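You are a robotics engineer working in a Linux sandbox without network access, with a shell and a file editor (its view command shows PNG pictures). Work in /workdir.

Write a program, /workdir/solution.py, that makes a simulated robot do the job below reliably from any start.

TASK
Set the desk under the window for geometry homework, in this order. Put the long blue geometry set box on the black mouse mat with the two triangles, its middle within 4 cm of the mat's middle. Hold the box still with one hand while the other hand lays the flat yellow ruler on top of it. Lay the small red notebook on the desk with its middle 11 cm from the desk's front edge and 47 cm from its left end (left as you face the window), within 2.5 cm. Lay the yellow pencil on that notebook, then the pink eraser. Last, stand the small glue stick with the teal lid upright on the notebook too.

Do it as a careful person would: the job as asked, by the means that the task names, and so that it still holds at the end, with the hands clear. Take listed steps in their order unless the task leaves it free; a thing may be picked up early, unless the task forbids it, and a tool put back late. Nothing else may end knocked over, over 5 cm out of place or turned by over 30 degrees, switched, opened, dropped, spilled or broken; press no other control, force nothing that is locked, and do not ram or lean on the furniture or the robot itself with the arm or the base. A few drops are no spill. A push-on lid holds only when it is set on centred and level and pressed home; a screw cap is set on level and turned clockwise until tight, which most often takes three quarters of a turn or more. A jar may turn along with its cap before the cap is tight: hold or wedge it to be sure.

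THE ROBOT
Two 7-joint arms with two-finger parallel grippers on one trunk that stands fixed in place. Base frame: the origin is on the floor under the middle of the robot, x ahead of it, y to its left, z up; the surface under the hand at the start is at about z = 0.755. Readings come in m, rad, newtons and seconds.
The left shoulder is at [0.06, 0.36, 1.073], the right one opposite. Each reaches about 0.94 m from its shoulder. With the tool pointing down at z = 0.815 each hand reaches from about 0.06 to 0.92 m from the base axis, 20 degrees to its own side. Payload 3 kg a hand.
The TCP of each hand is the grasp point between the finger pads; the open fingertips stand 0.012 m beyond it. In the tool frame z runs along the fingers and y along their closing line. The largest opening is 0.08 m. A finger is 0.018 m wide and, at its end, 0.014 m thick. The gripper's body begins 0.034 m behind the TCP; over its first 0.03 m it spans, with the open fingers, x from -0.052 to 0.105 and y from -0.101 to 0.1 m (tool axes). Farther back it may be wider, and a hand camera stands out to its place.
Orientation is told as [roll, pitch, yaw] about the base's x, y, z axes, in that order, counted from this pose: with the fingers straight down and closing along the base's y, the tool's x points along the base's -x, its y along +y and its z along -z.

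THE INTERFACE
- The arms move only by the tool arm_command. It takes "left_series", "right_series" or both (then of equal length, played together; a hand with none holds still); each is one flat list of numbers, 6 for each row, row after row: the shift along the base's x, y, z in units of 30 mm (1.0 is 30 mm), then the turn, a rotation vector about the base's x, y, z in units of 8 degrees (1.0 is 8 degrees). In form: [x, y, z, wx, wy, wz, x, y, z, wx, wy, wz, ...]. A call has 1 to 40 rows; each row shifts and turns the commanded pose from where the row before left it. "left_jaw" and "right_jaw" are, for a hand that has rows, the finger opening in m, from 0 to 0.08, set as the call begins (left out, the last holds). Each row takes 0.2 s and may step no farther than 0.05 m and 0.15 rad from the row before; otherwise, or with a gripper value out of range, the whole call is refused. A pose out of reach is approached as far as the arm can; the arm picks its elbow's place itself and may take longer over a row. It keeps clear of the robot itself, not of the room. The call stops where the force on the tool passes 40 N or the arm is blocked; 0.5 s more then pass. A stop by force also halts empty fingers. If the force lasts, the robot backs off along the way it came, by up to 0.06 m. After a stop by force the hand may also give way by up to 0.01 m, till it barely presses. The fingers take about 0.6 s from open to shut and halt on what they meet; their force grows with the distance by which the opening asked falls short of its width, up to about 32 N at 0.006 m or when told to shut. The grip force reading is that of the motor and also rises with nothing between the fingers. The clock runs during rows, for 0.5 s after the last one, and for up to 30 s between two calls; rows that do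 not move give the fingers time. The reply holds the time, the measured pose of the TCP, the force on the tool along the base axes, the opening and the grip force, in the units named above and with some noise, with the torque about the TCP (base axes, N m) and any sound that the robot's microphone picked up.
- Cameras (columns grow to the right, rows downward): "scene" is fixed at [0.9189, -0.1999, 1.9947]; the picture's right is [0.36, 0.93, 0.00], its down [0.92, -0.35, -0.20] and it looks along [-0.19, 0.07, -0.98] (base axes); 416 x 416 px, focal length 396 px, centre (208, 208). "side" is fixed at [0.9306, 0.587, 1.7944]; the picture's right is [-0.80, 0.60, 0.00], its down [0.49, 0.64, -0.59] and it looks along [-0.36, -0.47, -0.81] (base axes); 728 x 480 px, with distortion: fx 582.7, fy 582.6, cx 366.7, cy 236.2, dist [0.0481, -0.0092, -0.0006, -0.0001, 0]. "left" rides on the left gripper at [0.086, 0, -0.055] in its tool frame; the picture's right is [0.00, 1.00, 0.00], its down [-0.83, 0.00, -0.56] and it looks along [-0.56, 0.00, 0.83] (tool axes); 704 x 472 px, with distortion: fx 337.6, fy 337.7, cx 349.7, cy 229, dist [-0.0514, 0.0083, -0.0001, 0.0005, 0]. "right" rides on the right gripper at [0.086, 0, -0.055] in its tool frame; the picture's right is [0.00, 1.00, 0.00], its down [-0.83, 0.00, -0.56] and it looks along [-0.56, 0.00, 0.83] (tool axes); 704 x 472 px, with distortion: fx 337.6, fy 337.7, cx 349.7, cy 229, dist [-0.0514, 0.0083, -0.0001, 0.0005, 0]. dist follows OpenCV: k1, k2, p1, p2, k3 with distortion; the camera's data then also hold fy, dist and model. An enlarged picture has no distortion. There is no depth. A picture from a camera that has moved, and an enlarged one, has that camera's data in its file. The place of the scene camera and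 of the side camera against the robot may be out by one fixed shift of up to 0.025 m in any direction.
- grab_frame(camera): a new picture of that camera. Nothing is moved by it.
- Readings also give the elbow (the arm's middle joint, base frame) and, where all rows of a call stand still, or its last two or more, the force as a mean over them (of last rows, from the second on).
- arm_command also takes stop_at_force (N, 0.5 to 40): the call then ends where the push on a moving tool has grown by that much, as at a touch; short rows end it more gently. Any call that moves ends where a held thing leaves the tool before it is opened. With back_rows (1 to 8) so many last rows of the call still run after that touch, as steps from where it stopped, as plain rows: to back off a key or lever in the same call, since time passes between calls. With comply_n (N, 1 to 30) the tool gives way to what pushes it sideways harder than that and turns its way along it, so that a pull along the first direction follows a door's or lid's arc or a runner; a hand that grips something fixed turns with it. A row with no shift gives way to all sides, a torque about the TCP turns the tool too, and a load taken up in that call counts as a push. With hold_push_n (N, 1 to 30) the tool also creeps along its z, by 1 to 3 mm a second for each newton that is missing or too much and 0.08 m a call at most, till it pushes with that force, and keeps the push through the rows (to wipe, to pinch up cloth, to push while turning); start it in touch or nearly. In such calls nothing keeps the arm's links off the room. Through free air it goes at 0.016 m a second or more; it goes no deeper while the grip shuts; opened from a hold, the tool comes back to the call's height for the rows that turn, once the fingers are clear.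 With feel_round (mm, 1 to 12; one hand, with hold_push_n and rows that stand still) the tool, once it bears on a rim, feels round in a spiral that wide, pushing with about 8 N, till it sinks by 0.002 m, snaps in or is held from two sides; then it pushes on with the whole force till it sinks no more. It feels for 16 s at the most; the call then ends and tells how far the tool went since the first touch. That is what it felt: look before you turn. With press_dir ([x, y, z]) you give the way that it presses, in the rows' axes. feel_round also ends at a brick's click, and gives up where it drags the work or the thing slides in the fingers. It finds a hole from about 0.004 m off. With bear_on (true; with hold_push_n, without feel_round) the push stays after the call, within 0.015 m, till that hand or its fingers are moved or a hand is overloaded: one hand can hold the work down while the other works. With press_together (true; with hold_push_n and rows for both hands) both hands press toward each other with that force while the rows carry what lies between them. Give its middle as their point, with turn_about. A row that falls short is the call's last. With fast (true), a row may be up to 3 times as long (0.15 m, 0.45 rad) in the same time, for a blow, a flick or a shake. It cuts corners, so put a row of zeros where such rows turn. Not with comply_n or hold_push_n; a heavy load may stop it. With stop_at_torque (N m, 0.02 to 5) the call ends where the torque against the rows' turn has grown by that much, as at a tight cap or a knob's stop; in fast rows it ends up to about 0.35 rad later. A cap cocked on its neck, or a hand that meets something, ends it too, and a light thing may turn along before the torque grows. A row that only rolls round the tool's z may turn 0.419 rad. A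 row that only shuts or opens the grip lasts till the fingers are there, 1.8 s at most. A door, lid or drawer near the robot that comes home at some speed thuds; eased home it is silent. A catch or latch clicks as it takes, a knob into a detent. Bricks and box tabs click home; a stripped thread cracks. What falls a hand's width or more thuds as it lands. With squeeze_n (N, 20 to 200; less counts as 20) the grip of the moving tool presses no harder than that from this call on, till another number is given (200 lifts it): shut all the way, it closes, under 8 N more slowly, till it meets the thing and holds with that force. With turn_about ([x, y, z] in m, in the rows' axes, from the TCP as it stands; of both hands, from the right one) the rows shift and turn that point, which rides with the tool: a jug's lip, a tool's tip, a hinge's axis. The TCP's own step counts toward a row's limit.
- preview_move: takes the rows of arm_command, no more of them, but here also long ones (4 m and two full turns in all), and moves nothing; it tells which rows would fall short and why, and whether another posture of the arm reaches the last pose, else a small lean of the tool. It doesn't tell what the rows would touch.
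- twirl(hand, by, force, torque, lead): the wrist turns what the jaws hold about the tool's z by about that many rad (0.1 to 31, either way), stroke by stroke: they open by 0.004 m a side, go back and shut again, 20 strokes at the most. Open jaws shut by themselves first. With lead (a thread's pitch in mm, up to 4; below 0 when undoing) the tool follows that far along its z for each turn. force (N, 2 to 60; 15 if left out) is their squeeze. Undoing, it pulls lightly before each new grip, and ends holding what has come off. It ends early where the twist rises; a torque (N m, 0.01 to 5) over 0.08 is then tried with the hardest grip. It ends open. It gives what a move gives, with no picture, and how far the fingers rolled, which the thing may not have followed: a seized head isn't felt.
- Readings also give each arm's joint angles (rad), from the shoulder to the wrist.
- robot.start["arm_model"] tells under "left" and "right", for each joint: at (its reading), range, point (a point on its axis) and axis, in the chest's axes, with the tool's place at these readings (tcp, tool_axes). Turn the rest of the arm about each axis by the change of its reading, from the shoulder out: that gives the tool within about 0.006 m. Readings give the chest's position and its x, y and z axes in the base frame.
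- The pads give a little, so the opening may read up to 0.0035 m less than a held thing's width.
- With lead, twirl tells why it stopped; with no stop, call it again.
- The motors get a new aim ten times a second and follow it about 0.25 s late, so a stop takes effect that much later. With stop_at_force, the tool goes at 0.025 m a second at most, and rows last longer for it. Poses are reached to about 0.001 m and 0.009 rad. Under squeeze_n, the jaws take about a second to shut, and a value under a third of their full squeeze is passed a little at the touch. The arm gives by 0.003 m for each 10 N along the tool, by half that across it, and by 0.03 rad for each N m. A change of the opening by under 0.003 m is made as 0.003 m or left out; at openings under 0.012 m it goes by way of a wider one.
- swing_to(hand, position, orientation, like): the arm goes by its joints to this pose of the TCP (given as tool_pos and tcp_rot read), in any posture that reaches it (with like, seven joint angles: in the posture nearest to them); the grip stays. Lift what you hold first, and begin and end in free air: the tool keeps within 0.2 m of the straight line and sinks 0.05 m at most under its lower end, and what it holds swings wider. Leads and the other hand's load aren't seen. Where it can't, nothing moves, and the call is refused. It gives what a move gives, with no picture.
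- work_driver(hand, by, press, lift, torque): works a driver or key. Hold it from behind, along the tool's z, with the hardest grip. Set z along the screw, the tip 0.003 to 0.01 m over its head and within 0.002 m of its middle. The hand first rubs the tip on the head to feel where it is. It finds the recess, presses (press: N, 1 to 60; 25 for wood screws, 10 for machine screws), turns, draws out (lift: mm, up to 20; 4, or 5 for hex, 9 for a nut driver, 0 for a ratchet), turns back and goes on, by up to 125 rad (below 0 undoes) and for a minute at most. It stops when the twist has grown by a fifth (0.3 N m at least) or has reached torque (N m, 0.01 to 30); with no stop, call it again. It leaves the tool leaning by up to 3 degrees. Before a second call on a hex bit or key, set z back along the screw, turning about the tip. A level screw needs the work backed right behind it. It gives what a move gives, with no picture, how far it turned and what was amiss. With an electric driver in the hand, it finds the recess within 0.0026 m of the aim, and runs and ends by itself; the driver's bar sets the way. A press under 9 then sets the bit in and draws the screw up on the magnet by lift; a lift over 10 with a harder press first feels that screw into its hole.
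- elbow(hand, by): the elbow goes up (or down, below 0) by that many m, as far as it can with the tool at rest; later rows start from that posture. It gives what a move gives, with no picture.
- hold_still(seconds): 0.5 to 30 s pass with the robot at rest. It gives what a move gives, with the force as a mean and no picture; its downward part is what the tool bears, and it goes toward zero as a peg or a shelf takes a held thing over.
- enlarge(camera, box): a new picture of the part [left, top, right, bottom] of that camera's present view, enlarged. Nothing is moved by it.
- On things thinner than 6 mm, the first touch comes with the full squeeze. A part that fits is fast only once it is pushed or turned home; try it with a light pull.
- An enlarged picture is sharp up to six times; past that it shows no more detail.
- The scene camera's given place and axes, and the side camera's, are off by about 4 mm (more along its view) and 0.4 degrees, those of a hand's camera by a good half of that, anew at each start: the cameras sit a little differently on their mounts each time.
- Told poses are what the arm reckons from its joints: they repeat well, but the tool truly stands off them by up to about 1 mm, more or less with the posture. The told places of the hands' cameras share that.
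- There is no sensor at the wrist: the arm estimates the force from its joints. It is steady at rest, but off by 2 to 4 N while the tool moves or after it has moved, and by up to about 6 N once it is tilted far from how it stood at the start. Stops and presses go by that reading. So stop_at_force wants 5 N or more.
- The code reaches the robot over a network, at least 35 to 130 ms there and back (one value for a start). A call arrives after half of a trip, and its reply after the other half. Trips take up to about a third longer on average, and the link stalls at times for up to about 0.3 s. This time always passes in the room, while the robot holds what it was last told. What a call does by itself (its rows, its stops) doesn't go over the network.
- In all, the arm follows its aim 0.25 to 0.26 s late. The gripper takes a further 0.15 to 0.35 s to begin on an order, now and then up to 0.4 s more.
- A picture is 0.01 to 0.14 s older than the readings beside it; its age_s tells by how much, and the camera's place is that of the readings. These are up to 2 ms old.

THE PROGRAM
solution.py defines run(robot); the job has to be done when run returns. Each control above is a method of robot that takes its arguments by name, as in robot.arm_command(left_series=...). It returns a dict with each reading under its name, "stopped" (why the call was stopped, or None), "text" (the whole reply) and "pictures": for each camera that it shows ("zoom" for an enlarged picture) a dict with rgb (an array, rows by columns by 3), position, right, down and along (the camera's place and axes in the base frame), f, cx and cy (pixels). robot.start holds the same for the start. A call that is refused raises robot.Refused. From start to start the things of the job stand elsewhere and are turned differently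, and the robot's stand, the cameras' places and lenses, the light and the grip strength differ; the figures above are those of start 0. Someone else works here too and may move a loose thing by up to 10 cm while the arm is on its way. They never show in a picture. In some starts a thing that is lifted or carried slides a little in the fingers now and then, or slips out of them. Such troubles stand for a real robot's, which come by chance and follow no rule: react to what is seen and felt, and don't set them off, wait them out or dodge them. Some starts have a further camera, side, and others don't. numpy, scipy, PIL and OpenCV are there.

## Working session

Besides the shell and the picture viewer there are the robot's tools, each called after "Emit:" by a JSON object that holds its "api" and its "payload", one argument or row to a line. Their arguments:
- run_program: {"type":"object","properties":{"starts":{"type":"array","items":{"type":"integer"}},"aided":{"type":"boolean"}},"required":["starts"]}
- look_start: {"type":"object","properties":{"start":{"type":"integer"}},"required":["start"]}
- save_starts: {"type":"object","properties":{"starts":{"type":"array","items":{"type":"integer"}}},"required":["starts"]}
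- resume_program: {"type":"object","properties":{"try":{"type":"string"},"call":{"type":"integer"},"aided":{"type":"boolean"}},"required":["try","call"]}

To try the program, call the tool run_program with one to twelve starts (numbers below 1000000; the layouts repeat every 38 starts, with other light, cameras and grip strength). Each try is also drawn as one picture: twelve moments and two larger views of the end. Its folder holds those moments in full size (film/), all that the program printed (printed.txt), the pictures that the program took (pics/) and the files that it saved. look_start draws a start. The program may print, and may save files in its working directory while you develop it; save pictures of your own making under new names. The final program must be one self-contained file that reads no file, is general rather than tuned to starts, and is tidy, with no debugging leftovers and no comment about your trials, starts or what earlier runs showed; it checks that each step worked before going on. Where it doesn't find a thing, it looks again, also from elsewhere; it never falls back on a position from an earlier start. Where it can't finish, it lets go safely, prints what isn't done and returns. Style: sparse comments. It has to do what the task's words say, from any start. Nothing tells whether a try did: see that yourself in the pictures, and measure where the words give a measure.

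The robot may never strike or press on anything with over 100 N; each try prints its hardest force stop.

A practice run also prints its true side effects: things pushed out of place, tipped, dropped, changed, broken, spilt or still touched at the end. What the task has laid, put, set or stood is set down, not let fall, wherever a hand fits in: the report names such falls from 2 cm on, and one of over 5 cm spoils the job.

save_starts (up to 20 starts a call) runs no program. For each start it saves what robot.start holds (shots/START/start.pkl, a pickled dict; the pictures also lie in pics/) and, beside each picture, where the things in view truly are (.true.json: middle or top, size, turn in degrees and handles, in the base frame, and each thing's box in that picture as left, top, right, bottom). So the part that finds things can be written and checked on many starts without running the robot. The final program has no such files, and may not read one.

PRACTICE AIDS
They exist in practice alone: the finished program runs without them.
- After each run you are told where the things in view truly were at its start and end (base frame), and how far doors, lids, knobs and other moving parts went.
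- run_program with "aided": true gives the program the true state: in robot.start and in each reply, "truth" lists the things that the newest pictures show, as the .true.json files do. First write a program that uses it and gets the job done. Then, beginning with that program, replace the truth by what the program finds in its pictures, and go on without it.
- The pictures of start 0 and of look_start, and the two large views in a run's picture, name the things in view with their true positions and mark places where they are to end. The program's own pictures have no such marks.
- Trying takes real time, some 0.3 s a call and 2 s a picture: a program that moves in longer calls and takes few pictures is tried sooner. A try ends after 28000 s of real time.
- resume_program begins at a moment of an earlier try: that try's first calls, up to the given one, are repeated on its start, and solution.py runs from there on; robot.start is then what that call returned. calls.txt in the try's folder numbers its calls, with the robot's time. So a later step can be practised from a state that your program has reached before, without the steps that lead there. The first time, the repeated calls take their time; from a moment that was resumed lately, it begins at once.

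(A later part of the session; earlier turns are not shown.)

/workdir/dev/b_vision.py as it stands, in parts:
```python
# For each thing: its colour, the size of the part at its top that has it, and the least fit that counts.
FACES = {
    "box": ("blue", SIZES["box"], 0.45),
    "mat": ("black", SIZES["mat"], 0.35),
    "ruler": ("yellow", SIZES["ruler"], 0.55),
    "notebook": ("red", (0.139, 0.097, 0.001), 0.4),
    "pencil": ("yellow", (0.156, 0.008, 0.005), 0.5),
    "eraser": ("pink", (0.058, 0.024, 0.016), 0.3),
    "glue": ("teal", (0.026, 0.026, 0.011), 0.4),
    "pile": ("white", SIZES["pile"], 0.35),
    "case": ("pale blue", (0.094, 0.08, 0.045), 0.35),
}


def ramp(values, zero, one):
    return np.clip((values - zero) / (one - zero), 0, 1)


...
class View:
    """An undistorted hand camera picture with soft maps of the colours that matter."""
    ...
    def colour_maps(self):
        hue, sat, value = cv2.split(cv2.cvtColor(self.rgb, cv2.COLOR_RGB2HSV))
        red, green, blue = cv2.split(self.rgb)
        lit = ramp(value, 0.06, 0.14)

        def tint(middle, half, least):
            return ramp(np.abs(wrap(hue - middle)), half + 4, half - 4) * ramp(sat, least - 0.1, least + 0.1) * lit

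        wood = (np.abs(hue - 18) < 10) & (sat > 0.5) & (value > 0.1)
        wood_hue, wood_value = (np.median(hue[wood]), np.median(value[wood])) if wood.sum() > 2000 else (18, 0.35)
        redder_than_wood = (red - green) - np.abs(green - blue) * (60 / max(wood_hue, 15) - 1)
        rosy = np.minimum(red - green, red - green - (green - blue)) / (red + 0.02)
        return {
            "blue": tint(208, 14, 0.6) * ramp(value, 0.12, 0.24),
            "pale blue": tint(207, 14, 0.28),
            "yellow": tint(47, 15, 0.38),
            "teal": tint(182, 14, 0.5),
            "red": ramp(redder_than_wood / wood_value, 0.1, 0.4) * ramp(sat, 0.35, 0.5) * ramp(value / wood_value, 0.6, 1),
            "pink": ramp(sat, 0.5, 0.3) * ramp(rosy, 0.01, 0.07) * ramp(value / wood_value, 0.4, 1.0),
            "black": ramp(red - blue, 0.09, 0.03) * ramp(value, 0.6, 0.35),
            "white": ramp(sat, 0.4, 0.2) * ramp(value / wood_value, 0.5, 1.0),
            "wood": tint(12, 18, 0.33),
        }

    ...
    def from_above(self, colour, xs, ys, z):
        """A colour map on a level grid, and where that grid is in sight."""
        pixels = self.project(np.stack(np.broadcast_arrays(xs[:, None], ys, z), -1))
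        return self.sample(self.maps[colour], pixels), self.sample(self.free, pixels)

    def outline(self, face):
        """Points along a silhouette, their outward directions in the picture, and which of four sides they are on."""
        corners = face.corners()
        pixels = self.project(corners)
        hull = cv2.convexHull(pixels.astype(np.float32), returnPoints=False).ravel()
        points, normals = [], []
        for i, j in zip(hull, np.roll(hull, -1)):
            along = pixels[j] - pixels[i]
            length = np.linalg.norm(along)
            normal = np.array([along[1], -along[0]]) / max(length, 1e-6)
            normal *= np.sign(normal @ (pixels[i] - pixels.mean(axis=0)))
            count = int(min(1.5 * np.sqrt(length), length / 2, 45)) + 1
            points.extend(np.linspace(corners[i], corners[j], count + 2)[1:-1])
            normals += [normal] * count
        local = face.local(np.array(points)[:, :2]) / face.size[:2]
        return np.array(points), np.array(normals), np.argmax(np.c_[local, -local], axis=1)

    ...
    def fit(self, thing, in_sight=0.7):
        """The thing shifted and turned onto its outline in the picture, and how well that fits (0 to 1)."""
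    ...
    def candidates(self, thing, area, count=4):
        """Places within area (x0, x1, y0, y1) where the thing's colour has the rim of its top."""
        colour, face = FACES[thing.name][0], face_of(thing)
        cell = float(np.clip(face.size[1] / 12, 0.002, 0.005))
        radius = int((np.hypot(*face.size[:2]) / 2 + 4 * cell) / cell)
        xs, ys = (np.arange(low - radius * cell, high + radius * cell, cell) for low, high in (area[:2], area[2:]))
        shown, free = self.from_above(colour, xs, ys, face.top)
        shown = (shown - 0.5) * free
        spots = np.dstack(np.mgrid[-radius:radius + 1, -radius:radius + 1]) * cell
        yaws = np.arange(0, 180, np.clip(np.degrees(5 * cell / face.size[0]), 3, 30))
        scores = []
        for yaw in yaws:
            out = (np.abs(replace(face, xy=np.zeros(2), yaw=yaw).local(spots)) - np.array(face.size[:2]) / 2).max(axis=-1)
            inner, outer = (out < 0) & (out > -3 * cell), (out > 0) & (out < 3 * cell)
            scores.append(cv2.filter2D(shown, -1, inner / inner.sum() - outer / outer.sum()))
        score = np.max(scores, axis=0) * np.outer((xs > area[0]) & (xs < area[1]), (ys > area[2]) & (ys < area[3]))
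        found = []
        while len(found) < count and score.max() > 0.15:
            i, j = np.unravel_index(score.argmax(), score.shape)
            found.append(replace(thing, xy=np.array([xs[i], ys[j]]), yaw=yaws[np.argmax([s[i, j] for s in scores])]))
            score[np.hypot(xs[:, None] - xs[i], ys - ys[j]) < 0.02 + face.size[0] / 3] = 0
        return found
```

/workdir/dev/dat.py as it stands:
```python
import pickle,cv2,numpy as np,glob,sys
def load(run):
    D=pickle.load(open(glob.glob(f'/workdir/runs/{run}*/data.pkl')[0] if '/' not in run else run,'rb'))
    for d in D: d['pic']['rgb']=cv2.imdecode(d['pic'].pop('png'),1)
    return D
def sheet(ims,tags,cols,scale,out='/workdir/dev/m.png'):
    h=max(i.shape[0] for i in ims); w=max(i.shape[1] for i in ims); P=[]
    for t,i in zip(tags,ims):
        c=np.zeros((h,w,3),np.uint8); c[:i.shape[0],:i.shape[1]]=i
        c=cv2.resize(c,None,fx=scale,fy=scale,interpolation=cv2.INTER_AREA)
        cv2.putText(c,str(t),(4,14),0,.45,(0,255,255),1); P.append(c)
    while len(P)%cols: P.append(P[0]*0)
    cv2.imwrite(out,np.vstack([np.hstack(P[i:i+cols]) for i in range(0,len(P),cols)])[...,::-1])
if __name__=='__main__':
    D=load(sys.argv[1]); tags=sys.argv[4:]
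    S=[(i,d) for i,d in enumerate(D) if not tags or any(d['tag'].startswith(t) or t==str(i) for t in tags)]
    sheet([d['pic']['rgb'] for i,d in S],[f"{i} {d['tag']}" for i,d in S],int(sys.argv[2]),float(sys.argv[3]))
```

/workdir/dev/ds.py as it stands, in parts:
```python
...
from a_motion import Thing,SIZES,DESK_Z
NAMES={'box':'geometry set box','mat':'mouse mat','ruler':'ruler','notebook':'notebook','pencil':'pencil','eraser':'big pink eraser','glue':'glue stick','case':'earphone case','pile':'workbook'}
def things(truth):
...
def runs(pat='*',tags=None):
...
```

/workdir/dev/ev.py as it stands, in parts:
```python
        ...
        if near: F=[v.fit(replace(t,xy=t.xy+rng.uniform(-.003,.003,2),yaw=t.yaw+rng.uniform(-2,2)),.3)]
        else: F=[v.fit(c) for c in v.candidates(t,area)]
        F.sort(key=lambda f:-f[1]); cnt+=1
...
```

```bash
cd /workdir/dev; cat > a_motion.py <<'E'
"""Sets the desk for geometry homework with two arms and their hand cameras.

A pose is [x, y, z, roll, pitch, yaw], in metres and degrees, in the base frame.
"""
from dataclasses import dataclass, replace
from itertools import product

import cv2
import numpy as np
from scipy.spatial.transform import Rotation

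DESK_Z = 0.755
TRAVEL_Z = 0.93
TIP = 0.0125
OTHER = {"left": "right", "right": "left"}
SIDE = {"left": 1, "right": -1}
YAW_RANGE = {"left": (-190, 65), "right": (-65, 190)}
SIZES = {
    "mat": (0.25, 0.2, 0.003),
    "pile": (0.244, 0.24, 0.048),
    "case": (0.1, 0.085, 0.05),
    "box": (0.22, 0.05, 0.085),
    "notebook": (0.139, 0.097, 0.013),
    "ruler": (0.16, 0.034, 0.003),
    "pencil": (0.18, 0.008, 0.007),
    "eraser": (0.06, 0.026, 0.018),
    "glue": (0.026, 0.026, 0.062),
}


class Mishap(Exception):
    """An attempt at a step didn't work."""


def heading(yaw):
    return np.array([np.cos(np.radians(yaw)), np.sin(np.radians(yaw))])


def wrap(angle, period=360):
    return (angle + period / 2) % period - period / 2


def grid(*spans, step=0.008):
    axes = [np.linspace(a, b, int(np.ceil(abs(b - a) / step)) + 1) for a, b in spans]
    return np.stack(np.meshgrid(*axes), -1).reshape(-1, len(spans))


@dataclass
class Thing:
    """A cuboid, or a cylinder if it is as wide as long, with its middle at xy, its foot at z and its length along yaw."""
    name: str
    xy: np.ndarray
    yaw: float
    z: float
    size: tuple

    @property
    def top(self):
        return self.z + self.size[2]

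    @property
    def round(self):
        return self.size[0] == self.size[1]

    def facing(self, yaw, period=180):
        return replace(self, yaw=yaw + wrap(self.yaw - yaw, period))

    def point(self, along=0, across=0):
        return self.xy + along * heading(self.yaw) + across * heading(self.yaw + 90)

    def local(self, xy):
        return (xy - self.xy) @ np.array([heading(self.yaw), heading(self.yaw + 90)]).T

    def covers(self, xy, margin=0):
        return bool((np.abs(self.local(xy)) < np.array(self.size[:2]) / 2 - margin).all())

    def area(self, margin=0):
        corners = self.corners()[:, :2]
        return np.array([corners.min(axis=0) - margin, corners.max(axis=0) + margin])

    def corners(self):
        plan = heading(np.arange(0, 360, 30)).T if self.round else np.array([(1, 1), (-1, 1), (-1, -1), (1, -1)])
        return np.array([[*self.point(*corner), z] for z in (self.z, self.top) for corner in plan * self.size[:2] / 2])

    def sole(self):
        spots = grid(*[(-size / 2, size / 2) for size in self.size[:2]])
        return np.c_[self.point(spots[:, :1], spots[:, 1:]), np.full(len(spots), self.z)]

    def distance(self, points):
        """Signed distance of points from the surface."""
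        local = np.c_[self.local(points[:, :2]), points[:, 2] - (self.z + self.top) / 2]
        out = np.abs(local) - np.array(self.size) / 2
        return np.linalg.norm(np.maximum(out, 0), axis=1) + np.minimum(out.max(axis=1), 0)


def gap(points, things):
    return min((thing.distance(points).min() for thing in things), default=1.0)


def pose_at(xy, z, yaw=0, pitch=0, roll=0):
    return np.array([xy[0], xy[1], z, roll, pitch, yaw], float)


def moved(pose, x=0, y=0, z=0):
    return pose + [x, y, z, 0, 0, 0]


def at_height(pose, z):
    return moved(pose, z=z - pose[2])


def tool_axes(pose):
    return Rotation.from_euler("xyz", pose[3:], degrees=True).as_matrix() * [-1, 1, -1]


def between(way, step, turn):
    poses = [way[0]]
    for goal in way[1:]:
        change = goal - poses[-1]
        count = np.ceil(max(np.linalg.norm(change[:3]) / step, np.abs(change[3:]).sum() / turn, 1))
        poses.extend(np.linspace(poses[-1], goal, int(count) + 1)[1:])
    return np.array(poses)


HAND_BODY = np.vstack([grid((-0.04, 0.04), (-0.102, 0.102), (-0.034, -0.034)),
                       grid((-0.052, 0.105), (-0.035, 0.035), (-0.034, -0.034))])
FINGER = np.vstack([grid((-0.009, 0.009), (0, 0.014), (-0.012, 0.012), step=0.005),
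                    grid((-0.011, 0.011), (0.005, 0.035), (-0.03, -0.03))])


def hand_points(pose, opening):
    finger = FINGER + [0, opening / 2, 0]
    return np.vstack([HAND_BODY, finger, finger * [1, -1, 1]]) @ tool_axes(pose).T + pose[:3]


def spare_reach(hand, pose):
    along = tool_axes(pose)[:, 2]
    wrist = pose[:3] - 0.207 * along - (0.06, 0.36 * SIDE[hand], 1.073)
    axial = wrist @ along
    return 0.71 - np.hypot(np.linalg.norm(wrist - axial * along) - 0.088, axial)


def reaches(hand, pose):
    return spare_reach(hand, pose) > 0 and YAW_RANGE[hand][0] <= pose[5] <= YAW_RANGE[hand][1]


def drawn_in(hand, pose):
    """The pose, brought toward the shoulder as far as the arm needs."""
    while spare_reach(hand, pose) < 0:
        pose = moved(pose, *0.005 * ((0.06, 0.36 * SIDE[hand]) - pose[:2]))
    return pose


class Arms:
    """Moves the hands through poses and keeps track of the commanded ones."""

    def __init__(self, robot):
        self.robot = robot
        self.reply = robot.start
        self.aim = {hand: np.zeros(6) for hand in SIDE}
        self.aim = {hand: self.pose(hand) for hand in SIDE}

    def pose(self, hand):
        angles = np.degrees(self.reply[hand + "_tcp_rot"])
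        aim = self.aim[hand][3:]
        return np.r_[self.reply[hand + "_tool_pos"], aim + wrap(angles - aim)]

    def width(self, hand):
        return self.reply[hand + "_width"]

    def look(self, hand):
        return View(self.robot.grab_frame(camera=hand)["pictures"][hand], self.width(hand))

    def try_move(self, hand, *way, jaw=None, step=0.04, rest=0, **options):
        """True if the hand got to the end of the way."""
        poses = between([self.aim[hand], *way] + [way[-1]] * rest, step, 8)
        turns = Rotation.from_euler("xyz", poses[:, 3:], degrees=True)
        rows = np.c_[np.diff(poses[:, :3], axis=0) / 0.03, (turns[1:] * turns[:-1].inv()).as_rotvec(degrees=True) / 8]
        if jaw is not None:
            options.update({hand + "_jaw": float(np.clip(jaw, 0, 0.08)), "squeeze_n": 20})
        for first in range(0, len(rows), 40):
            self.reply = self.robot.arm_command(**{hand + "_series": rows[first:first + 40].ravel().tolist()}, **options)
            self.aim[hand] = poses[min(first + 40, len(rows))].copy()
            error = self.pose(hand) - self.aim[hand]
            if self.reply["stopped"] or np.linalg.norm(error[:3]) > 0.006 or np.abs(error[3:]).max() > 3:
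                self.aim[hand] += error * (np.abs(error) > [0.0015, 0.0015, 0, 0.7, 0.7, 0.7])
                return False
        return True

    def move(self, hand, *way, **options):
        if not self.try_move(hand, *way, **options):
            raise Mishap(f"the {hand} hand was stopped: {self.reply['stopped'] or 'it fell short'}")

    def shift(self, hand, x=0, y=0, z=0, **options):
        self.move(hand, moved(self.aim[hand], x, y, z), **options)

    def jaws(self, hand, opening):
        self.try_move(hand, self.aim[hand], jaw=opening, rest=6)
        return self.width(hand)

    def touch_down(self, hand, lowest, force=6):
        """Sinks till something bears, or to the lowest height; gives the height."""
        self.try_move(hand, at_height(self.aim[hand], lowest), step=0.003, stop_at_force=force)
        return self.aim[hand][2]

    def travel(self, hand, goal, **options):
        """Takes an empty hand to the goal, over all that is on the desk."""
        here = self.aim[hand]
        way = [drawn_in(hand, at_height(pose, max(pose[2], TRAVEL_Z))) for pose in (here, goal)]
        self.move(hand, *(way if np.linalg.norm(here[:2] - goal[:2]) > 0.005 else way[1:]), goal, **options)

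    def park(self, hand):
        rest = pose_at((0.36, 0.48 * SIDE[hand]), 1.05)
        if np.linalg.norm(self.aim[hand] - rest) > 0.01:
            self.travel(hand, rest)
E
python - <<'E'
s=open('/workdir/dev/b_vision.py').read()
a=s.index('FACES = {'); b=s.index('def ramp')
s=s[:a]+'''FACES = {
    "mat": ("black", SIZES["mat"], 0.38),
    "pile": ("white", (0.242, 0.238, 0.005), 0.35),
    "case": ("pale blue", (0.09, 0.076, 0.045), 0.25),
    "box": ("blue", SIZES["box"], 0.42),
    "notebook": ("red", (0.139, 0.097, 0.001), 0.48),
    "ruler": ("yellow", SIZES["ruler"], 0.58),
    "pencil": ("yellow", (0.158, 0.008, 0.005), 0.56),
    "eraser": ("pink", (0.058, 0.025, 0.012), 0.5),
    "glue": ("teal", (0.024, 0.024, 0.007), 0.6),
}


'''+s[b:]
s=s.replace('''tint(208, 14, 0.6) * ramp(value, 0.12, 0.24)''','''tint(208, 14, 0.5) * ramp(value, 0.1, 0.2)''')
s=s.replace('''wood = (np.abs(hue - 18) < 10) & (sat > 0.5) & (value > 0.1)''','''wood = (np.abs(hue - 20) < 9) & (sat > 0.5) & (value > 0.1)''')
s=s.replace('''    def outline(self, face):''','''    def desk_edge(self, xs, ys, axis):
        """The first place along xs (axis 0) or ys (axis 1) where the desk's wood begins, or None."""
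        shown, free = self.from_above("wood", xs, ys, DESK_Z)
        profile, sight = (shown * free).sum(axis=1 - axis), free.sum(axis=1 - axis)
        profile = np.where(sight > 0.4 * free.shape[1 - axis], profile / np.maximum(sight, 1), np.nan)
        rise = np.nan_to_num(np.convolve(profile, np.repeat([1, -1], 12) / 12, "same"))
        rise[:12] = rise[-12:] = 0
        first = np.argmax(rise > 0.55)
        return (xs, ys)[axis][first + np.argmax(rise[first:first + 12])] if first else None

    def outline(self, face):''')
s=s.replace('''"""Places within area (x0, x1, y0, y1) where''','''"""Places within area (lowest x and y, highest x and y) where''')
s=s.replace('''for low, high in (area[:2], area[2:]))''','''for low, high in area.T)''')
s=s.replace('''np.outer((xs > area[0]) & (xs < area[1]), (ys > area[2]) & (ys < area[3]))''','''np.outer(xs == xs.clip(*area[:, 0]), ys == ys.clip(*area[:, 1]))''')
open('/workdir/dev/b_vision.py','w').write(s)
s=open('/workdir/dev/ev.py').read()
s=s.replace("else: F=[v.fit(c) for c in v.candidates(t,area)]","else: F=[v.fit(c) for c in v.candidates(t,np.reshape(area,(2,2)).T)]")
open('/workdir/dev/ev.py','w').write(s)
E
cat > c_scene.py <<'E'


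# What each thing may lie on, other than the desk.
BASES = {
    "case": ("pile",),
    "box": ("mat",),
    "notebook": ("mat", "pile"),
    "ruler": ("mat", "pile", "box", "notebook"),
    "pencil": ("mat", "pile", "notebook"),
    "eraser": ("mat", "pile", "notebook"),
    "glue": ("mat", "pile", "notebook"),
}
# A hand, its place from the desk's front left corner, and its yaw.
VIEWPOINTS = [
    ("left", (0.15, -0.17), 0),
    ("left", (0.12, -0.53), 0),
    ("right", (0.15, -0.93), 0),
    ("right", (0.24, -0.7), 0),
    ("right", (0.25, -1.0), 90),
    ("right", (0.25, -0.7), 90),
    ("left", (0.22, -0.45), -90),
    ("left", (0.22, -0.15), -90),
]


class Scene:
    """What the hand cameras have told of the desk and of the things on it."""

    def __init__(self, arms):
        self.arms = arms
        self.things = {}
        self.corner = None

    def view(self, hand, xy, z, yaw=0):
        self.arms.park(OTHER[hand])
        self.arms.travel(hand, drawn_in(hand, pose_at(xy, z, yaw, 15)), jaw=0.08)
        return self.arms.look(hand)

    def view_desk(self, hand, place, yaw):
        return self.view(hand, self.corner + place, 1.1, yaw)

    def measure_desk(self):
        for x, y in ((0.33, 0.3), (0.42, 0.2), (0.28, 0.15), (0.55, 0.3)):
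            front = self.view("left", (x, y), 1.12).desk_edge(np.arange(0.15, 0.8, 0.001), np.arange(-0.1, 0.4, 0.002), 0)
            for y in (0.42, 0.52, 0.32) if front else ():
                view = self.view("left", (front + 0.12, y), 1.1)
                left = view.desk_edge(front + np.arange(0.012, 0.06, 0.002), np.arange(0.85, 0.2, -0.001), 1)
                front_here = left and view.desk_edge(front + np.arange(-0.04, 0.04, 0.001), np.arange(left - 0.45, left, 0.002), 0)
                if front_here:
                    # The top's rounded rim shows a little short of its true edge.
                    self.corner = np.array([front_here - 0.002, left + 0.002])
                    return
        raise Mishap("the desk's corner wasn't found")

    def survey(self):
        self.measure_desk()
        best = {}
        for viewpoint in VIEWPOINTS[:3]:
            view = self.view_desk(*viewpoint)
            for name in SIZES:
                thing, quality = self.spot(view, name)
                if quality > best.get(name, 0.85):
                    self.things[name], best[name] = thing, quality
        for name in ("mat", "pile", "glue"):
            if name not in self.things:
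                self.find("left", name)

    def others(self, *names):
        return [thing for thing in self.things.values() if thing.name not in names]

    def bases(self, name):
        return [self.things[base] for base in BASES.get(name, ()) if base in self.things]

    def floor(self, name, xy):
        return max([DESK_Z] + [base.top for base in self.bases(name) if base.covers(xy)])

    def spot(self, view, name, around=None):
        """The best sighting of a thing in a picture, and its fit as a share of what counts."""
        whole = self.corner + np.array([(-0.02, -1.17), (0.45, 0)])
        if around is not None:
            whole = (around + np.array([[-0.15], [0.15]])).clip(*whole)
        levels = [(DESK_Z, whole)] + [(base.top, base.area().clip(*whole)) for base in self.bases(name) if base.name != "mat"]
        best = None, 0
        for z, area in levels:
            for guess in view.candidates(Thing(name, None, 0, z, SIZES[name]), area) if (area[0] < area[1]).all() else ():
                thing, quality = view.fit(guess)
                floor = self.floor(name, thing.xy)
                if abs(floor - z) < 0.005 and quality / FACES[name][2] > best[1]:
                    best = view.fit(replace(thing, z=floor))[0], quality / FACES[name][2]
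        return best

    def inspect(self, hand, name):
        """Looks from close by at the place where a thing was seen; True if it is there or near."""
        for yaw in (0, -60 * SIDE[hand]):
            for _ in range(3):
                last = self.things[name]
                place = np.array([min(last.xy[0] - 0.01, self.corner[0] + 0.3), last.xy[1]])
                view = self.view(hand, place, max(last.top + 0.2, 0.97), yaw)
                thing, quality = self.spot(view, name, last.xy)
                if quality < 1:
                    break
                self.things[name] = thing
                if np.linalg.norm(thing.xy - last.xy) < 0.04:
                    self.note_neighbours(view, thing)
                    return True
        return False

    def note_neighbours(self, view, thing):
        for name in SIZES:
            last = self.things.get(name)
            if name != thing.name and (last is None or np.linalg.norm(last.xy - thing.xy) < 0.25):
                if last and view.fit(last)[1] > FACES[name][2] and np.linalg.norm(view.fit(last)[0].xy - last.xy) < 0.008:
                    continue
                other, quality = self.spot(view, name, (last or thing).xy)
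                if quality > 1.1:
                    self.things[name] = other

    def find(self, hand, name):
        if name in self.things and self.inspect(hand, name):
            return self.things[name]
        for viewpoint in sorted(VIEWPOINTS, key=lambda viewpoint: (viewpoint[2] != 0, viewpoint[0] != hand)):
            thing, quality = self.spot(self.view_desk(*viewpoint), name)
            if quality > 0.85:
                self.things[name] = thing
                if self.inspect(hand, name):
                    return self.things[name]
        self.things.pop(name, None)
        raise Mishap(f"the {name} wasn't found")
E
cat > d_job.py <<'E'


# For each thing: how high over its foot it is gripped, the offsets along it, and the openings to come with.
GRIPS = {
    "box": (0.065, (0, 0.02, -0.02, 0.04, -0.04), (0.08,)),
    "ruler": (TIP, (0.025, 0.035, 0.015, 0.045, 0.005), (0.05, 0.044)),
    "pencil": (TIP, (0, 0.015, -0.015, 0.03, -0.03, 0.045, -0.045), (0.026, 0.018)),
    "eraser": (TIP + 0.003, (0, 0.012, -0.012), (0.044, 0.036)),
    "glue": (0.036, (0,), (0.06, 0.044)),
}
# The box is a carton, so the fingers close only to just under its width.
BOX_JAW = 0.047
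NOTEBOOK_PLACE = (0.11, -0.47)
# Along the notebook to the left, and across it toward the robot.
SPOTS = {"pencil": (0, 0.027), "eraser": (-0.028, -0.016), "glue": (0.036, -0.012)}


@dataclass
class Grip:
    """How a hand holds a thing, which faces the way of the hand."""
    thing: Thing
    offset: float
    pitch: float
    opening: float

    def pose(self, thing=None):
        thing = thing or self.thing
        return pose_at(thing.point(-self.offset), thing.z + GRIPS[thing.name][0], thing.yaw, self.pitch)

    def points(self, pose):
        """The hand at a pose, with the thing in it."""
        load = (self.thing.sole() - self.pose()[:3]) @ tool_axes(self.pose())
        return np.vstack([hand_points(pose, self.thing.size[1] + 0.014), load @ tool_axes(pose).T + pose[:3]])


def turns(hand, thing):
    """The thing under each yaw at which the hand can grip it."""
    period = 15 if thing.round else 180
    low, high = YAW_RANGE[hand]
    return [replace(thing, yaw=yaw) for yaw in np.arange(low + (thing.yaw - low) % period, high, period)]


def cheapest(options, room):
    """Of (cost, option) pairs the best option, where less than 12 mm of room(option) costs extra."""
    best, least = None, np.inf
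    for cost, option in sorted(options, key=lambda pair: pair[0]):
        if cost < least and (space := room(option)) > 0.002 and cost + 100 * max(0.012 - space, 0) < least:
            best, least = option, cost + 100 * max(0.012 - space, 0)
    return best


def hold_pose(box):
    box = box.facing(90)
    return pose_at(box.point(0.093), box.top - 0.012, box.yaw - 180, -15)


def cradle(hinge, tilt, depth, opening, roll=45):
    """The right hand's pose with a finger that deep under the raised end of the notebook."""
    edge = hinge + SIZES["notebook"][0] * np.r_[0, heading(180 - tilt)]
    axes = tool_axes(pose_at((0, 0), 0, roll=roll))
    return np.r_[edge + axes[:, 2] * (depth - 0.012) + axes[:, 1] * opening / 2, roll, 0, 0]


class Job:
    def __init__(self, robot):
        self.arms = Arms(robot)
        self.scene = Scene(self.arms)
        self.things = self.scene.things
        self.loaded = None
        self.laid = set()

    def room(self, hand, pose, points, name):
        """The least gap between these points and what stands in their way; none if the pose is out of reach."""
        if not reaches(hand, pose):
            return 0
        monitor = Thing("monitor", self.scene.corner + (0.58, -0.59), 90, 0.86, (1.2, 0.2, 0.5))
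        return gap(points, [other for other in self.scene.others(name) + [monitor] if other.top > points[:, 2].min() + 0.001])

    def plan_grip(self, hand, thing):
        _, offsets, openings = GRIPS[thing.name]
        options = [(0.05 * i + 0.15 * j + abs(pitch) / 20 + abs(turned.yaw + 80 * SIDE[hand]) / 400, Grip(turned, offset, pitch, opening))
                   for turned, (i, offset), (j, opening), pitch
                   in product(turns(hand, thing), enumerate(offsets), enumerate(openings), (0, -10, 10))]
        return cheapest(options, lambda grip: self.room(hand, grip.pose(), hand_points(grip.pose(), grip.opening), thing.name))

    def pick(self, hand, thing):
        arms, name = self.arms, thing.name
        grip = self.plan_grip(hand, thing)
        if not grip:
            raise Mishap(f"there is no room to grip the {name}")
        arms.travel(hand, at_height(grip.pose(), thing.top + 0.04), jaw=grip.opening)
        first, _ = arms.look(hand).fit(grip.thing, in_sight=0.3)
        second, quality = arms.look(hand).fit(first, in_sight=0.3)
        along, across = grip.thing.local(second.xy)
        if quality < 0.2 or abs(along) > 0.02 or abs(across) > 0.009 or abs(first.local(second.xy)[1]) > 0.0015:
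            raise Mishap(f"the {name} has moved")
        grip.thing = replace(grip.thing, xy=grip.thing.point(along * thing.round, across))
        pose = grip.pose()
        arms.move(hand, at_height(pose, thing.top + 0.025))
        flat = GRIPS[name][0] == TIP
        if arms.touch_down(hand, pose[2] - 0.005 * flat, 6 if flat else 8) > pose[2] + 0.005:
            raise Mishap(f"a finger met something beside the {name}")
        arms.shift(hand, z=0.0005 * flat)
        width = arms.jaws(hand, BOX_JAW if name == "box" else 0)
        if not self.holds(hand, name) or width > thing.size[1] + 0.005:
            raise Mishap(f"the {name} wasn't gripped")
        self.loaded = hand
        return grip

    def holds(self, hand, name):
        return self.arms.width(hand) > (BOX_JAW + 0.001 if name == "box" else 0.003)

    def move_loaded(self, hand, name, *way, **options):
        arrived = self.arms.try_move(hand, *way, **options)
        self.check_load(hand, name)
        if not arrived:
            raise Mishap(f"the {name} couldn't be carried on")

    def check_load(self, hand, name):
        if not self.holds(hand, name):
            self.loaded = None
            self.things[name] = replace(self.things[name], xy=self.arms.aim[hand][:2].copy())
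            raise Mishap(f"the {name} slipped out")

    def carry(self, hand, grip, goal, rise):
        """Carries a thing to over the goal on the lowest clear way."""
        here, lane = self.arms.aim[hand], self.scene.corner[0] + 0.1
        others = self.scene.others(grip.thing.name)
        detours = ([], [(goal[0], here[1])], [(lane, here[1]), (lane, goal[1])])
        for z, detour in product(np.arange(max(here[2], goal[2] + rise, grip.pose()[2] + 0.03), 0.97, 0.01), detours):
            way = [at_height(here, z), *(np.r_[xy, z, goal[3:]] for xy in detour), at_height(goal, z)]
            if all(spare_reach(hand, pose) > -0.004 and gap(grip.points(pose), others) > 0.015 for pose in between(way, 0.015, 8)):
                return self.move_loaded(hand, grip.thing.name, *way, step=0.03)
        raise Mishap(f"there is no clear way for the {grip.thing.name}")

    def set_down(self, hand, grip, goal, rise):
        arms, pose = self.arms, grip.pose(goal)
        self.carry(hand, grip, pose, rise)
        if arms.touch_down(hand, pose[2] - 0.005) > pose[2] + 0.004:
            self.check_load(hand, goal.name)
            arms.touch_down(hand, pose[2] - 0.005, 9)
        self.check_load(hand, goal.name)
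        arms.shift(hand, z=0.0005)
        self.things[goal.name] = goal
        self.release(hand)

    def release(self, hand):
        self.arms.jaws(hand, max(self.arms.width(hand) + 0.016, 0.02))
        self.loaded = None
        self.arms.shift(hand, z=0.055, step=0.02)

    def place(self, hand, grip, goals, rise=0.04):
        """Sets the thing down as the best of (cost, goal) pairs."""
        options = [(cost + abs(turned.yaw + 90 * SIDE[hand]) / 400, turned) for cost, goal in goals for turned in turns(hand, goal)]
        goal = cheapest(options, lambda goal: self.room(hand, grip.pose(goal), grip.points(grip.pose(goal)), goal.name))
        if not goal:
            raise Mishap(f"there is no room for the {grip.thing.name}")
        self.set_down(hand, grip, goal, rise)

    def drag(self, hand, thing, goal):
        """Slides a flat thing to the goal under two fingertips."""
        arms, goal = self.arms, goal.facing(thing.yaw)
        options = []
        for turned, along, across in product(turns(hand, replace(thing, yaw=thing.yaw + 90)), (0.02, -0.02), (0, 0.02, -0.02, 0.04, -0.04)):
            way = [pose_at(end.point(along, across), thing.top + TIP, turned.yaw + end.yaw - thing.yaw) for end in (thing, goal)]
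            options.append((abs(way[1][5]) / 200 + 10 * np.linalg.norm(way[1][:2] - goal.xy - (0, 0.02)), way))
        way = cheapest(options, lambda way: min(self.room(hand, pose, hand_points(pose, 0.04), thing.name) for pose in way))
        if not way:
            raise Mishap(f"there is no room to slide the {thing.name}")
        arms.park(OTHER[hand])
        arms.travel(hand, moved(way[0], z=0.02), jaw=0.04)
        z = arms.touch_down(hand, way[0][2] - 0.005) - 0.0015
        if abs(z - way[0][2]) > 0.005:
            raise Mishap(f"the {thing.name} wasn't under the fingers")
        arms.move(hand, *(at_height(pose, z) for pose in way), step=0.01)
        self.things[thing.name] = goal
        arms.shift(hand, z=0.04)

    def put_box(self, box):
        mat = self.things["mat"]
        goals = [(abs(yaw - 90) / 100 + 15 * back, replace(box, xy=mat.xy - (back, 0), yaw=yaw, z=mat.top))
                 for yaw, back in product((90, 100, 110, 120, 130), (0, 0.01, 0.02))]
        self.place("right", self.pick("right", box), [(cost, goal) for cost, goal in goals if self.can_hold(goal, 0.008)], 0.03)
        return True

    def can_hold(self, box, margin=0):
        pose = hold_pose(box)
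        return spare_reach("left", pose) > margin and self.room("left", pose, hand_points(pose, 0.08), "box") > margin

    def lay_ruler(self, ruler):
        arms, box = self.arms, self.things["box"].facing(90)
        grip = self.pick("right", ruler)
        goal = replace(ruler, xy=box.point(min(-0.025, grip.offset - 0.04)), yaw=box.yaw, z=box.top)
        self.carry("right", grip, grip.pose(replace(goal, xy=box.xy + (-0.16, -0.14), z=DESK_Z)), 0.04)
        hold = hold_pose(box)
        back = -tool_axes(hold)[:, 2]
        arms.travel("left", moved(hold, *0.05 * back), jaw=0.08)
        arms.move("left", hold, step=0.003, stop_at_force=8)
        if not BOX_JAW + 0.001 < arms.jaws("left", BOX_JAW) < box.size[1] + 0.005:
            raise Mishap("the box isn't held")
        self.set_down("right", grip, goal, 0.05)
        arms.shift("right", x=-0.1, y=-0.15)
        arms.jaws("left", 0.07)
        arms.shift("left", *0.06 * back, step=0.015)
        return True

    def notebook_goal(self):
        return Thing("notebook", self.scene.corner + NOTEBOOK_PLACE, 90, DESK_Z, SIZES["notebook"])

    def lay_notebook(self, notebook):
        goal = self.notebook_goal()
        if notebook.z < DESK_Z + 0.02:
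            self.drag("left", notebook, goal)
            return True
        # It is too wide for the jaws, so it is slid over the edge of the pile and taken by its faces.
        pile = self.things["pile"].facing(0, 90)
        ledge = replace(notebook, xy=pile.point(-0.045, -pile.size[1] / 2) + (0, 0.028), yaw=90)
        if np.linalg.norm(notebook.xy - ledge.xy) > 0.009 or abs(wrap(notebook.yaw - 90, 180)) > 5:
            self.drag("left", notebook, ledge)
            return False
        self.scoop(notebook)
        self.lower_notebook(goal)
        return True

    def scoop(self, notebook):
        arms = self.arms
        hinge = np.r_[notebook.facing(90).point(-notebook.size[0] / 2) + (0, notebook.size[0]), notebook.z]
        under = moved(cradle(hinge, 0, 0.024, 0.075), z=-0.004)
        arms.park("left")
        arms.travel("right", moved(under, y=-0.04), jaw=0.075, step=0.03)
        arms.move("right", under, step=0.005, stop_at_force=8)
        arms.move("right", *(cradle(hinge, tilt, 0.026, 0.075) for tilt in range(0, 46, 3)), step=0.01)
        arms.move("right", cradle(hinge, 45, 0.026, 0.013), step=0.008, jaw=0, rest=5)
        if not 0.008 < arms.width("right") < 0.018:
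            raise Mishap("the notebook wasn't gripped")
        self.loaded = "right"

    def lower_notebook(self, goal):
        arms, length = self.arms, goal.size[0]
        slide = 0.015
        over = cradle(np.r_[goal.xy + (0, length / 2 - slide), DESK_Z], 45, 0.026, 0.013)
        z = arms.aim["right"][2] + 0.02
        self.move_loaded("right", "notebook", at_height(arms.aim["right"], z), at_height(over, z), moved(over, z=0.025), step=0.02)
        height = arms.touch_down("right", over[2] - 0.012) - DESK_Z
        self.check_load("right", "notebook")
        run = height - goal.size[2] * np.sqrt(0.125)
        hinge = np.r_[over[:2] + (0, 2 * run - height), DESK_Z]
        depth = length + 0.012 - run * np.sqrt(2)
        self.loaded = None
        self.things["notebook"] = goal
        arms.move("right", cradle(hinge, 38, depth, 0.06), jaw=0.06, step=0.004, rest=2)
        arms.move("right", *(cradle(hinge + (0, slide * share, 0), tilt, 0.022, 0.08, roll) for share, tilt, roll in
                             ((0.4, 30, 45), (0.6, 22, 45), (0.8, 16, 42), (1, 12, 38))), jaw=0.08, step=0.005)
        arms.shift("right", y=-0.028, step=0.004)
        arms.shift("right", y=-0.01, z=0.06, step=0.02)

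    def put_on_notebook(self, thing):
        hand, notebook = STEPS[thing.name][0], self.things["notebook"].facing(90)
        leeway = max((notebook.size[0] - thing.size[0]) / 2 - 0.008, 0)
        goals = [(20 * np.linalg.norm(spot - SPOTS[thing.name]), replace(thing, xy=notebook.point(*spot), yaw=notebook.yaw, z=notebook.top))
                 for spot in [np.array(SPOTS[thing.name]), *grid((-leeway, leeway), (-0.028, 0.028))]]
        self.place(hand, self.pick(hand, thing), goals, 0.04 if thing.name == "pencil" else 0.02)
        return True

    def in_place(self, thing, strict):
        if thing.name == "notebook":
            return thing.z < DESK_Z + 0.002 and np.linalg.norm(thing.xy - self.notebook_goal().xy) < (0.008 if strict else 0.016)
        base = self.things[{"box": "mat", "ruler": "box"}.get(thing.name, "notebook")]
        if thing.name == "box":
            return np.linalg.norm(thing.xy - base.xy) < (0.028 if strict else 0.034) and (not strict or self.can_hold(thing))
        return abs(thing.z - base.top) < 0.004 and base.covers(thing.xy, 0.01 if strict else 0.006)

    def let_go(self):
        """Sets down what is carried, opens the hands and draws them clear."""
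        arms = self.arms
        if self.loaded:
            arms.touch_down(self.loaded, DESK_Z + TIP)
            self.loaded = None
        for hand in ("right", "left"):
            if arms.aim[hand][2] < TRAVEL_Z - 0.005:
                arms.jaws(hand, max(arms.width(hand) + 0.016, 0.02))
                arms.try_move(hand, drawn_in(hand, at_height(arms.aim[hand], TRAVEL_Z)), step=0.02)

    def see_to(self, name):
        """Works at a step till a look shows it done; True then."""
        hand, action = STEPS[name][:2]
        strict = name not in self.laid
        for attempt in range(10):
            try:
                thing = self.scene.find(hand, name)
                if name in self.laid and self.in_place(thing, strict and attempt < 7):
                    return True
                self.laid.discard(name)
                if action(self, thing):
                    self.laid.add(name)
            except Mishap as mishap:
                print(f"Trying again: {mishap}.")
                self.let_go()
                if name not in self.things:
                    break
        return False

    def do(self):
        """Gives the steps that aren't done."""
        self.scene.survey()
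        for _ in ("doing", "checking"):
            for index, name in enumerate(STEPS):
                if not self.see_to(name):
                    return list(STEPS)[index:]
        return []


STEPS = {
    "box": ("right", Job.put_box, "the box on the mat"),
    "ruler": ("right", Job.lay_ruler, "the ruler on the box"),
    "notebook": ("left", Job.lay_notebook, "the notebook at its place"),
    "pencil": ("right", Job.put_on_notebook, "the pencil on the notebook"),
    "eraser": ("right", Job.put_on_notebook, "the eraser on the notebook"),
    "glue": ("left", Job.put_on_notebook, "the glue stick on the notebook"),
}


def run(robot):
    job = Job(robot)
    undone = list(STEPS)
    try:
        undone = job.do()
        for hand in SIDE:
            job.arms.park(hand)
    except (Mishap, robot.Refused) as trouble:
        print(f"Stopped: {trouble}.")
        job.let_go()
    print("Not done: " + ", ".join(STEPS[name][2] for name in undone) + "." if undone else "The desk is set.")
E
cat > dbg.py <<'E'


import builtins, pickle, sys, time, traceback
np.set_printoptions(suppress=True, linewidth=200)
_LOG = open('log.txt', 'w'); _DATA = []; _T = {}; _J = []
_NAMES = {'box': 'geometry set box', 'mat': 'mouse mat', 'ruler': 'ruler', 'notebook': 'notebook', 'pencil': 'pencil', 'eraser': 'big pink eraser', 'glue': 'glue stick', 'case': 'earphone case', 'pile': 'workbook'}
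def _log(*a): builtins.print('%6.1f' % (_J[0].arms.reply['clock'] if _J else 0), *a, file=_LOG, flush=True)
def print(*a): _log('!!', *a); builtins.print(*a)
def _stack(): return [f.name for f in traceback.extract_stack() if not f.name.startswith(('_', '<'))]
def _truth(truth):
    for n, m in _NAMES.items():
        c = [t for t in truth or [] if t['name'] == m]
        if c:
            t = max(c, key=lambda t: t['centre'][2])
            if n in _T and (np.linalg.norm(np.subtract(t['centre'], _T[n]['centre'])) > .003 or abs(t['tilt'] - _T[n]['tilt']) > 2):
                _log('   truth', n, _T[n]['centre'], '->', t['centre'], 'yaw', t['yaw'], 'tilt', t['tilt'])
            _T[n] = t
_STEP = ['survey']
def _look(self, hand):
    r = self.robot.grab_frame(camera=hand); p = dict(r['pictures'][hand]); _truth(r.get('truth'))
    p['png'] = cv2.imencode('.png', p.pop('rgb'))[1]; st = _stack()
    tag = 'near_' + _STEP[0] if 'pick' in st else 'look_' + _STEP[0] if 'inspect' in st else 's0' if 'measure_desk' in st else 's1'
    _log('pic', len(_DATA), tag, hand)
    _DATA.append(dict(tag=tag, cam=hand, pic=p, truth=r.get('truth'), w=self.width(hand), poses={h: self.pose(h) for h in SIDE}))
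    return View(r['pictures'][hand], self.width(hand))
Arms.look = _look
def _wrapm(cls, name, after=None, before=None):
    old = getattr(cls, name)
    def _new(self, *a, **k):
        if before: before(self, *a, **k)
        r = old(self, *a, **k)
        if after: after(self, r, *a, **k)
        return r
    setattr(cls, name, _new)
def _moved(self, ok, hand, *way, **k):
    st = [s for s in _stack() if s not in ('move', 'try_move', 'shift')][-2:]; r = self.reply
    extra = '' if ok else ' STOP ' + str(r['stopped'])[:110] + ' err ' + str(np.round(self.pose(hand) - way[-1], 3).tolist())
    if not ok and not r['stopped']: extra += str([l for l in r['text'].split('\n') if not l.startswith(('left_', 'right_', 'chest', 'clock', 'left j', 'right j', 'stopped in'))])[:300]
    _log('  ', '/'.join(st), hand, np.round(self.pose(hand), 4)[:3].tolist(), np.round(self.pose(hand)[3:]).tolist(), 'F', r[hand + '_wrist_force'], 'w', r[hand + '_width'], r[hand + '_finger_force'], extra)
_wrapm(Arms, 'try_move', _moved)
def _desc(t):
    if t is None: return 'None'
    s = f'{t.name} {np.round(t.xy, 3).tolist()} {t.yaw:.0f} z{t.z:.3f}'
    if t.name in _T:
        u = _T[t.name]; s += f" err {np.round((t.xy - u['centre'][:2]) * 1e3).tolist()} dz {(t.z - u['foot_top_z'][0]) * 1e3:.0f}"
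    return s
_wrapm(Scene, 'spot', lambda s, r, v, n, *a: r[1] > .5 and _log('     spot', _desc(r[0]), 'q %.2f' % (r[1] * FACES[n][2]), 'x%.2f' % r[1]))
_wrapm(Scene, 'measure_desk', lambda s, r: _log('corner', s.corner))
_wrapm(Job, 'see_to', lambda s, r, n: _log('== done', n, r), lambda s, n: (_STEP.__setitem__(0, n), _log('== step', n)))
_wrapm(Job, 'plan_grip', lambda s, g, h, t: _log('grip', g and (round(g.thing.yaw), g.offset, g.pitch, g.opening, round(s.room(h, g.pose(), hand_points(g.pose(), g.opening), t.name), 3))))
_wrapm(View, 'fit', lambda s, r, t, **k: k and _log('     near', _desc(r[0]), 'q %.2f' % r[1], 'shift', np.round(t.local(r[0].xy) * 1e3, 1)))
_wrapm(Job, '__init__', lambda s, r, robot: _J.append(s))
_run = run
def run(robot):
    try: _run(robot)
    except Exception: print(traceback.format_exc()[-900:])
    finally: pickle.dump(_DATA, open('data.pkl', 'wb'))
E
cat > mk.sh <<'E'
#!/bin/bash
cd /workdir/dev
if [ "$1" = final ]; then cat a_motion.py b_vision.py c_scene.py d_job.py > ../solution.py; else cat a_motion.py b_vision.py c_scene.py d_job.py dbg.py > ../solution.py; fi
python -c "import ast;ast.parse(open('/workdir/solution.py').read())"; wc -l ../solution.py
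E
chmod +x mk.sh; ./mk.sh
cat > edge.py <<'E'
exec(open('a_motion.py').read()+open('b_vision.py').read())
import ds
for d in ds.runs(tags='s0|s1'):
    if d['cam']!='left': continue
    v=View(d['pic'],d['w']); k=d['T']['desk']
    if d['tag']=='s0':
        front=v.desk_edge(np.arange(0.15, 0.8, 0.001), np.arange(-0.1, 0.4, 0.002), 0); print(d['run'],front and round(front-k[0],3),end=' ')
    else:
        left = v.desk_edge(front + np.arange(0.012, 0.06, 0.002), np.arange(0.85, 0.2, -0.001), 1)
        f2 = left and v.desk_edge(front + np.arange(-0.04, 0.04, 0.001), np.arange(left - 0.45, left, 0.002), 0)
        print(left and round(left-k[1],3), f2 and round(f2-k[0],3))
E
python edge.py
```

```text
904 ../solution.py
006_start10 None Traceback (most recent call last):
  File "/workdir/dev/edge.py", line 9, in <module>
    left = v.desk_edge(front + np.arange(0.012, 0.06, 0.002), np.arange(0.85, 0.2, -0.001), 1)
                       ~~~~~~^~~~~~~~~~~~~~~~~~~~~~~~~~~~~~~
TypeError: unsupported operand type(s) for +: 'NoneType' and 'float'
```

```bash
cd /workdir/dev; cat > edge2.py <<'E'
exec(open('a_motion.py').read()+open('b_vision.py').read())
import ds
I=[];N=[]
for d in ds.runs(tags='s0'):
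    if d['cam']!='left': continue
    v=View(d['pic'],d['w']); k=d['T']['desk']
    I+=[np.vstack([(v.rgb*255*(.6+.4*v.free[...,None])).astype(np.uint8),np.dstack([v.maps['wood']*255]*3).astype(np.uint8)])];N+=[d['run']+str(k)]
ds.sheet(I[:5],N,5,.45)
E
python edge2.py
```

```text
(no output)
```

View /workdir/dev/m.png

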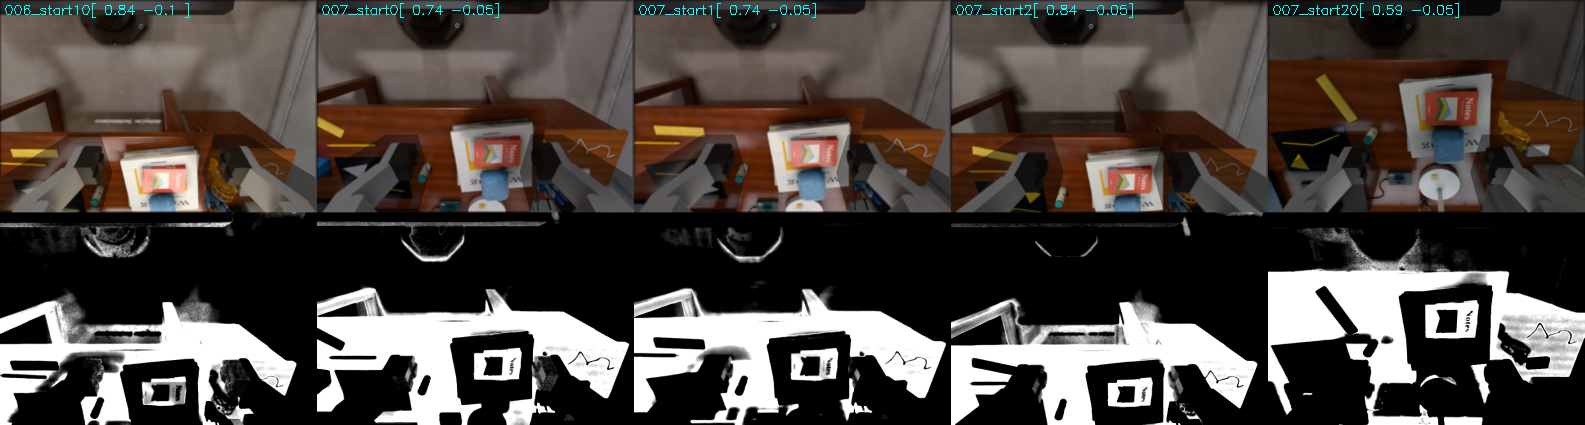

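```bash
cd /workdir/dev; python - <<'E'
s=open('c_scene.py').read()
s=s.replace('''for x, y in ((0.33, 0.3), (0.42, 0.2), (0.28, 0.15), (0.55, 0.3)):
            front = self.view("left", (x, y), 1.12).desk_edge(np.arange(0.15, 0.8, 0.001), np.arange(-0.1, 0.4, 0.002), 0)''','''for place in ((0.44, 0.15), (0.33, 0.2), (0.58, 0.15), (0.44, 0.3)):
            front = self.view("left", place, 1.12).desk_edge(np.arange(0.15, 0.8, 0.001), np.arange(-0.15, 0.35, 0.002), 0)''')
open('c_scene.py','w').write(s)
E
./mk.sh
```

```text
904 ../solution.py
```

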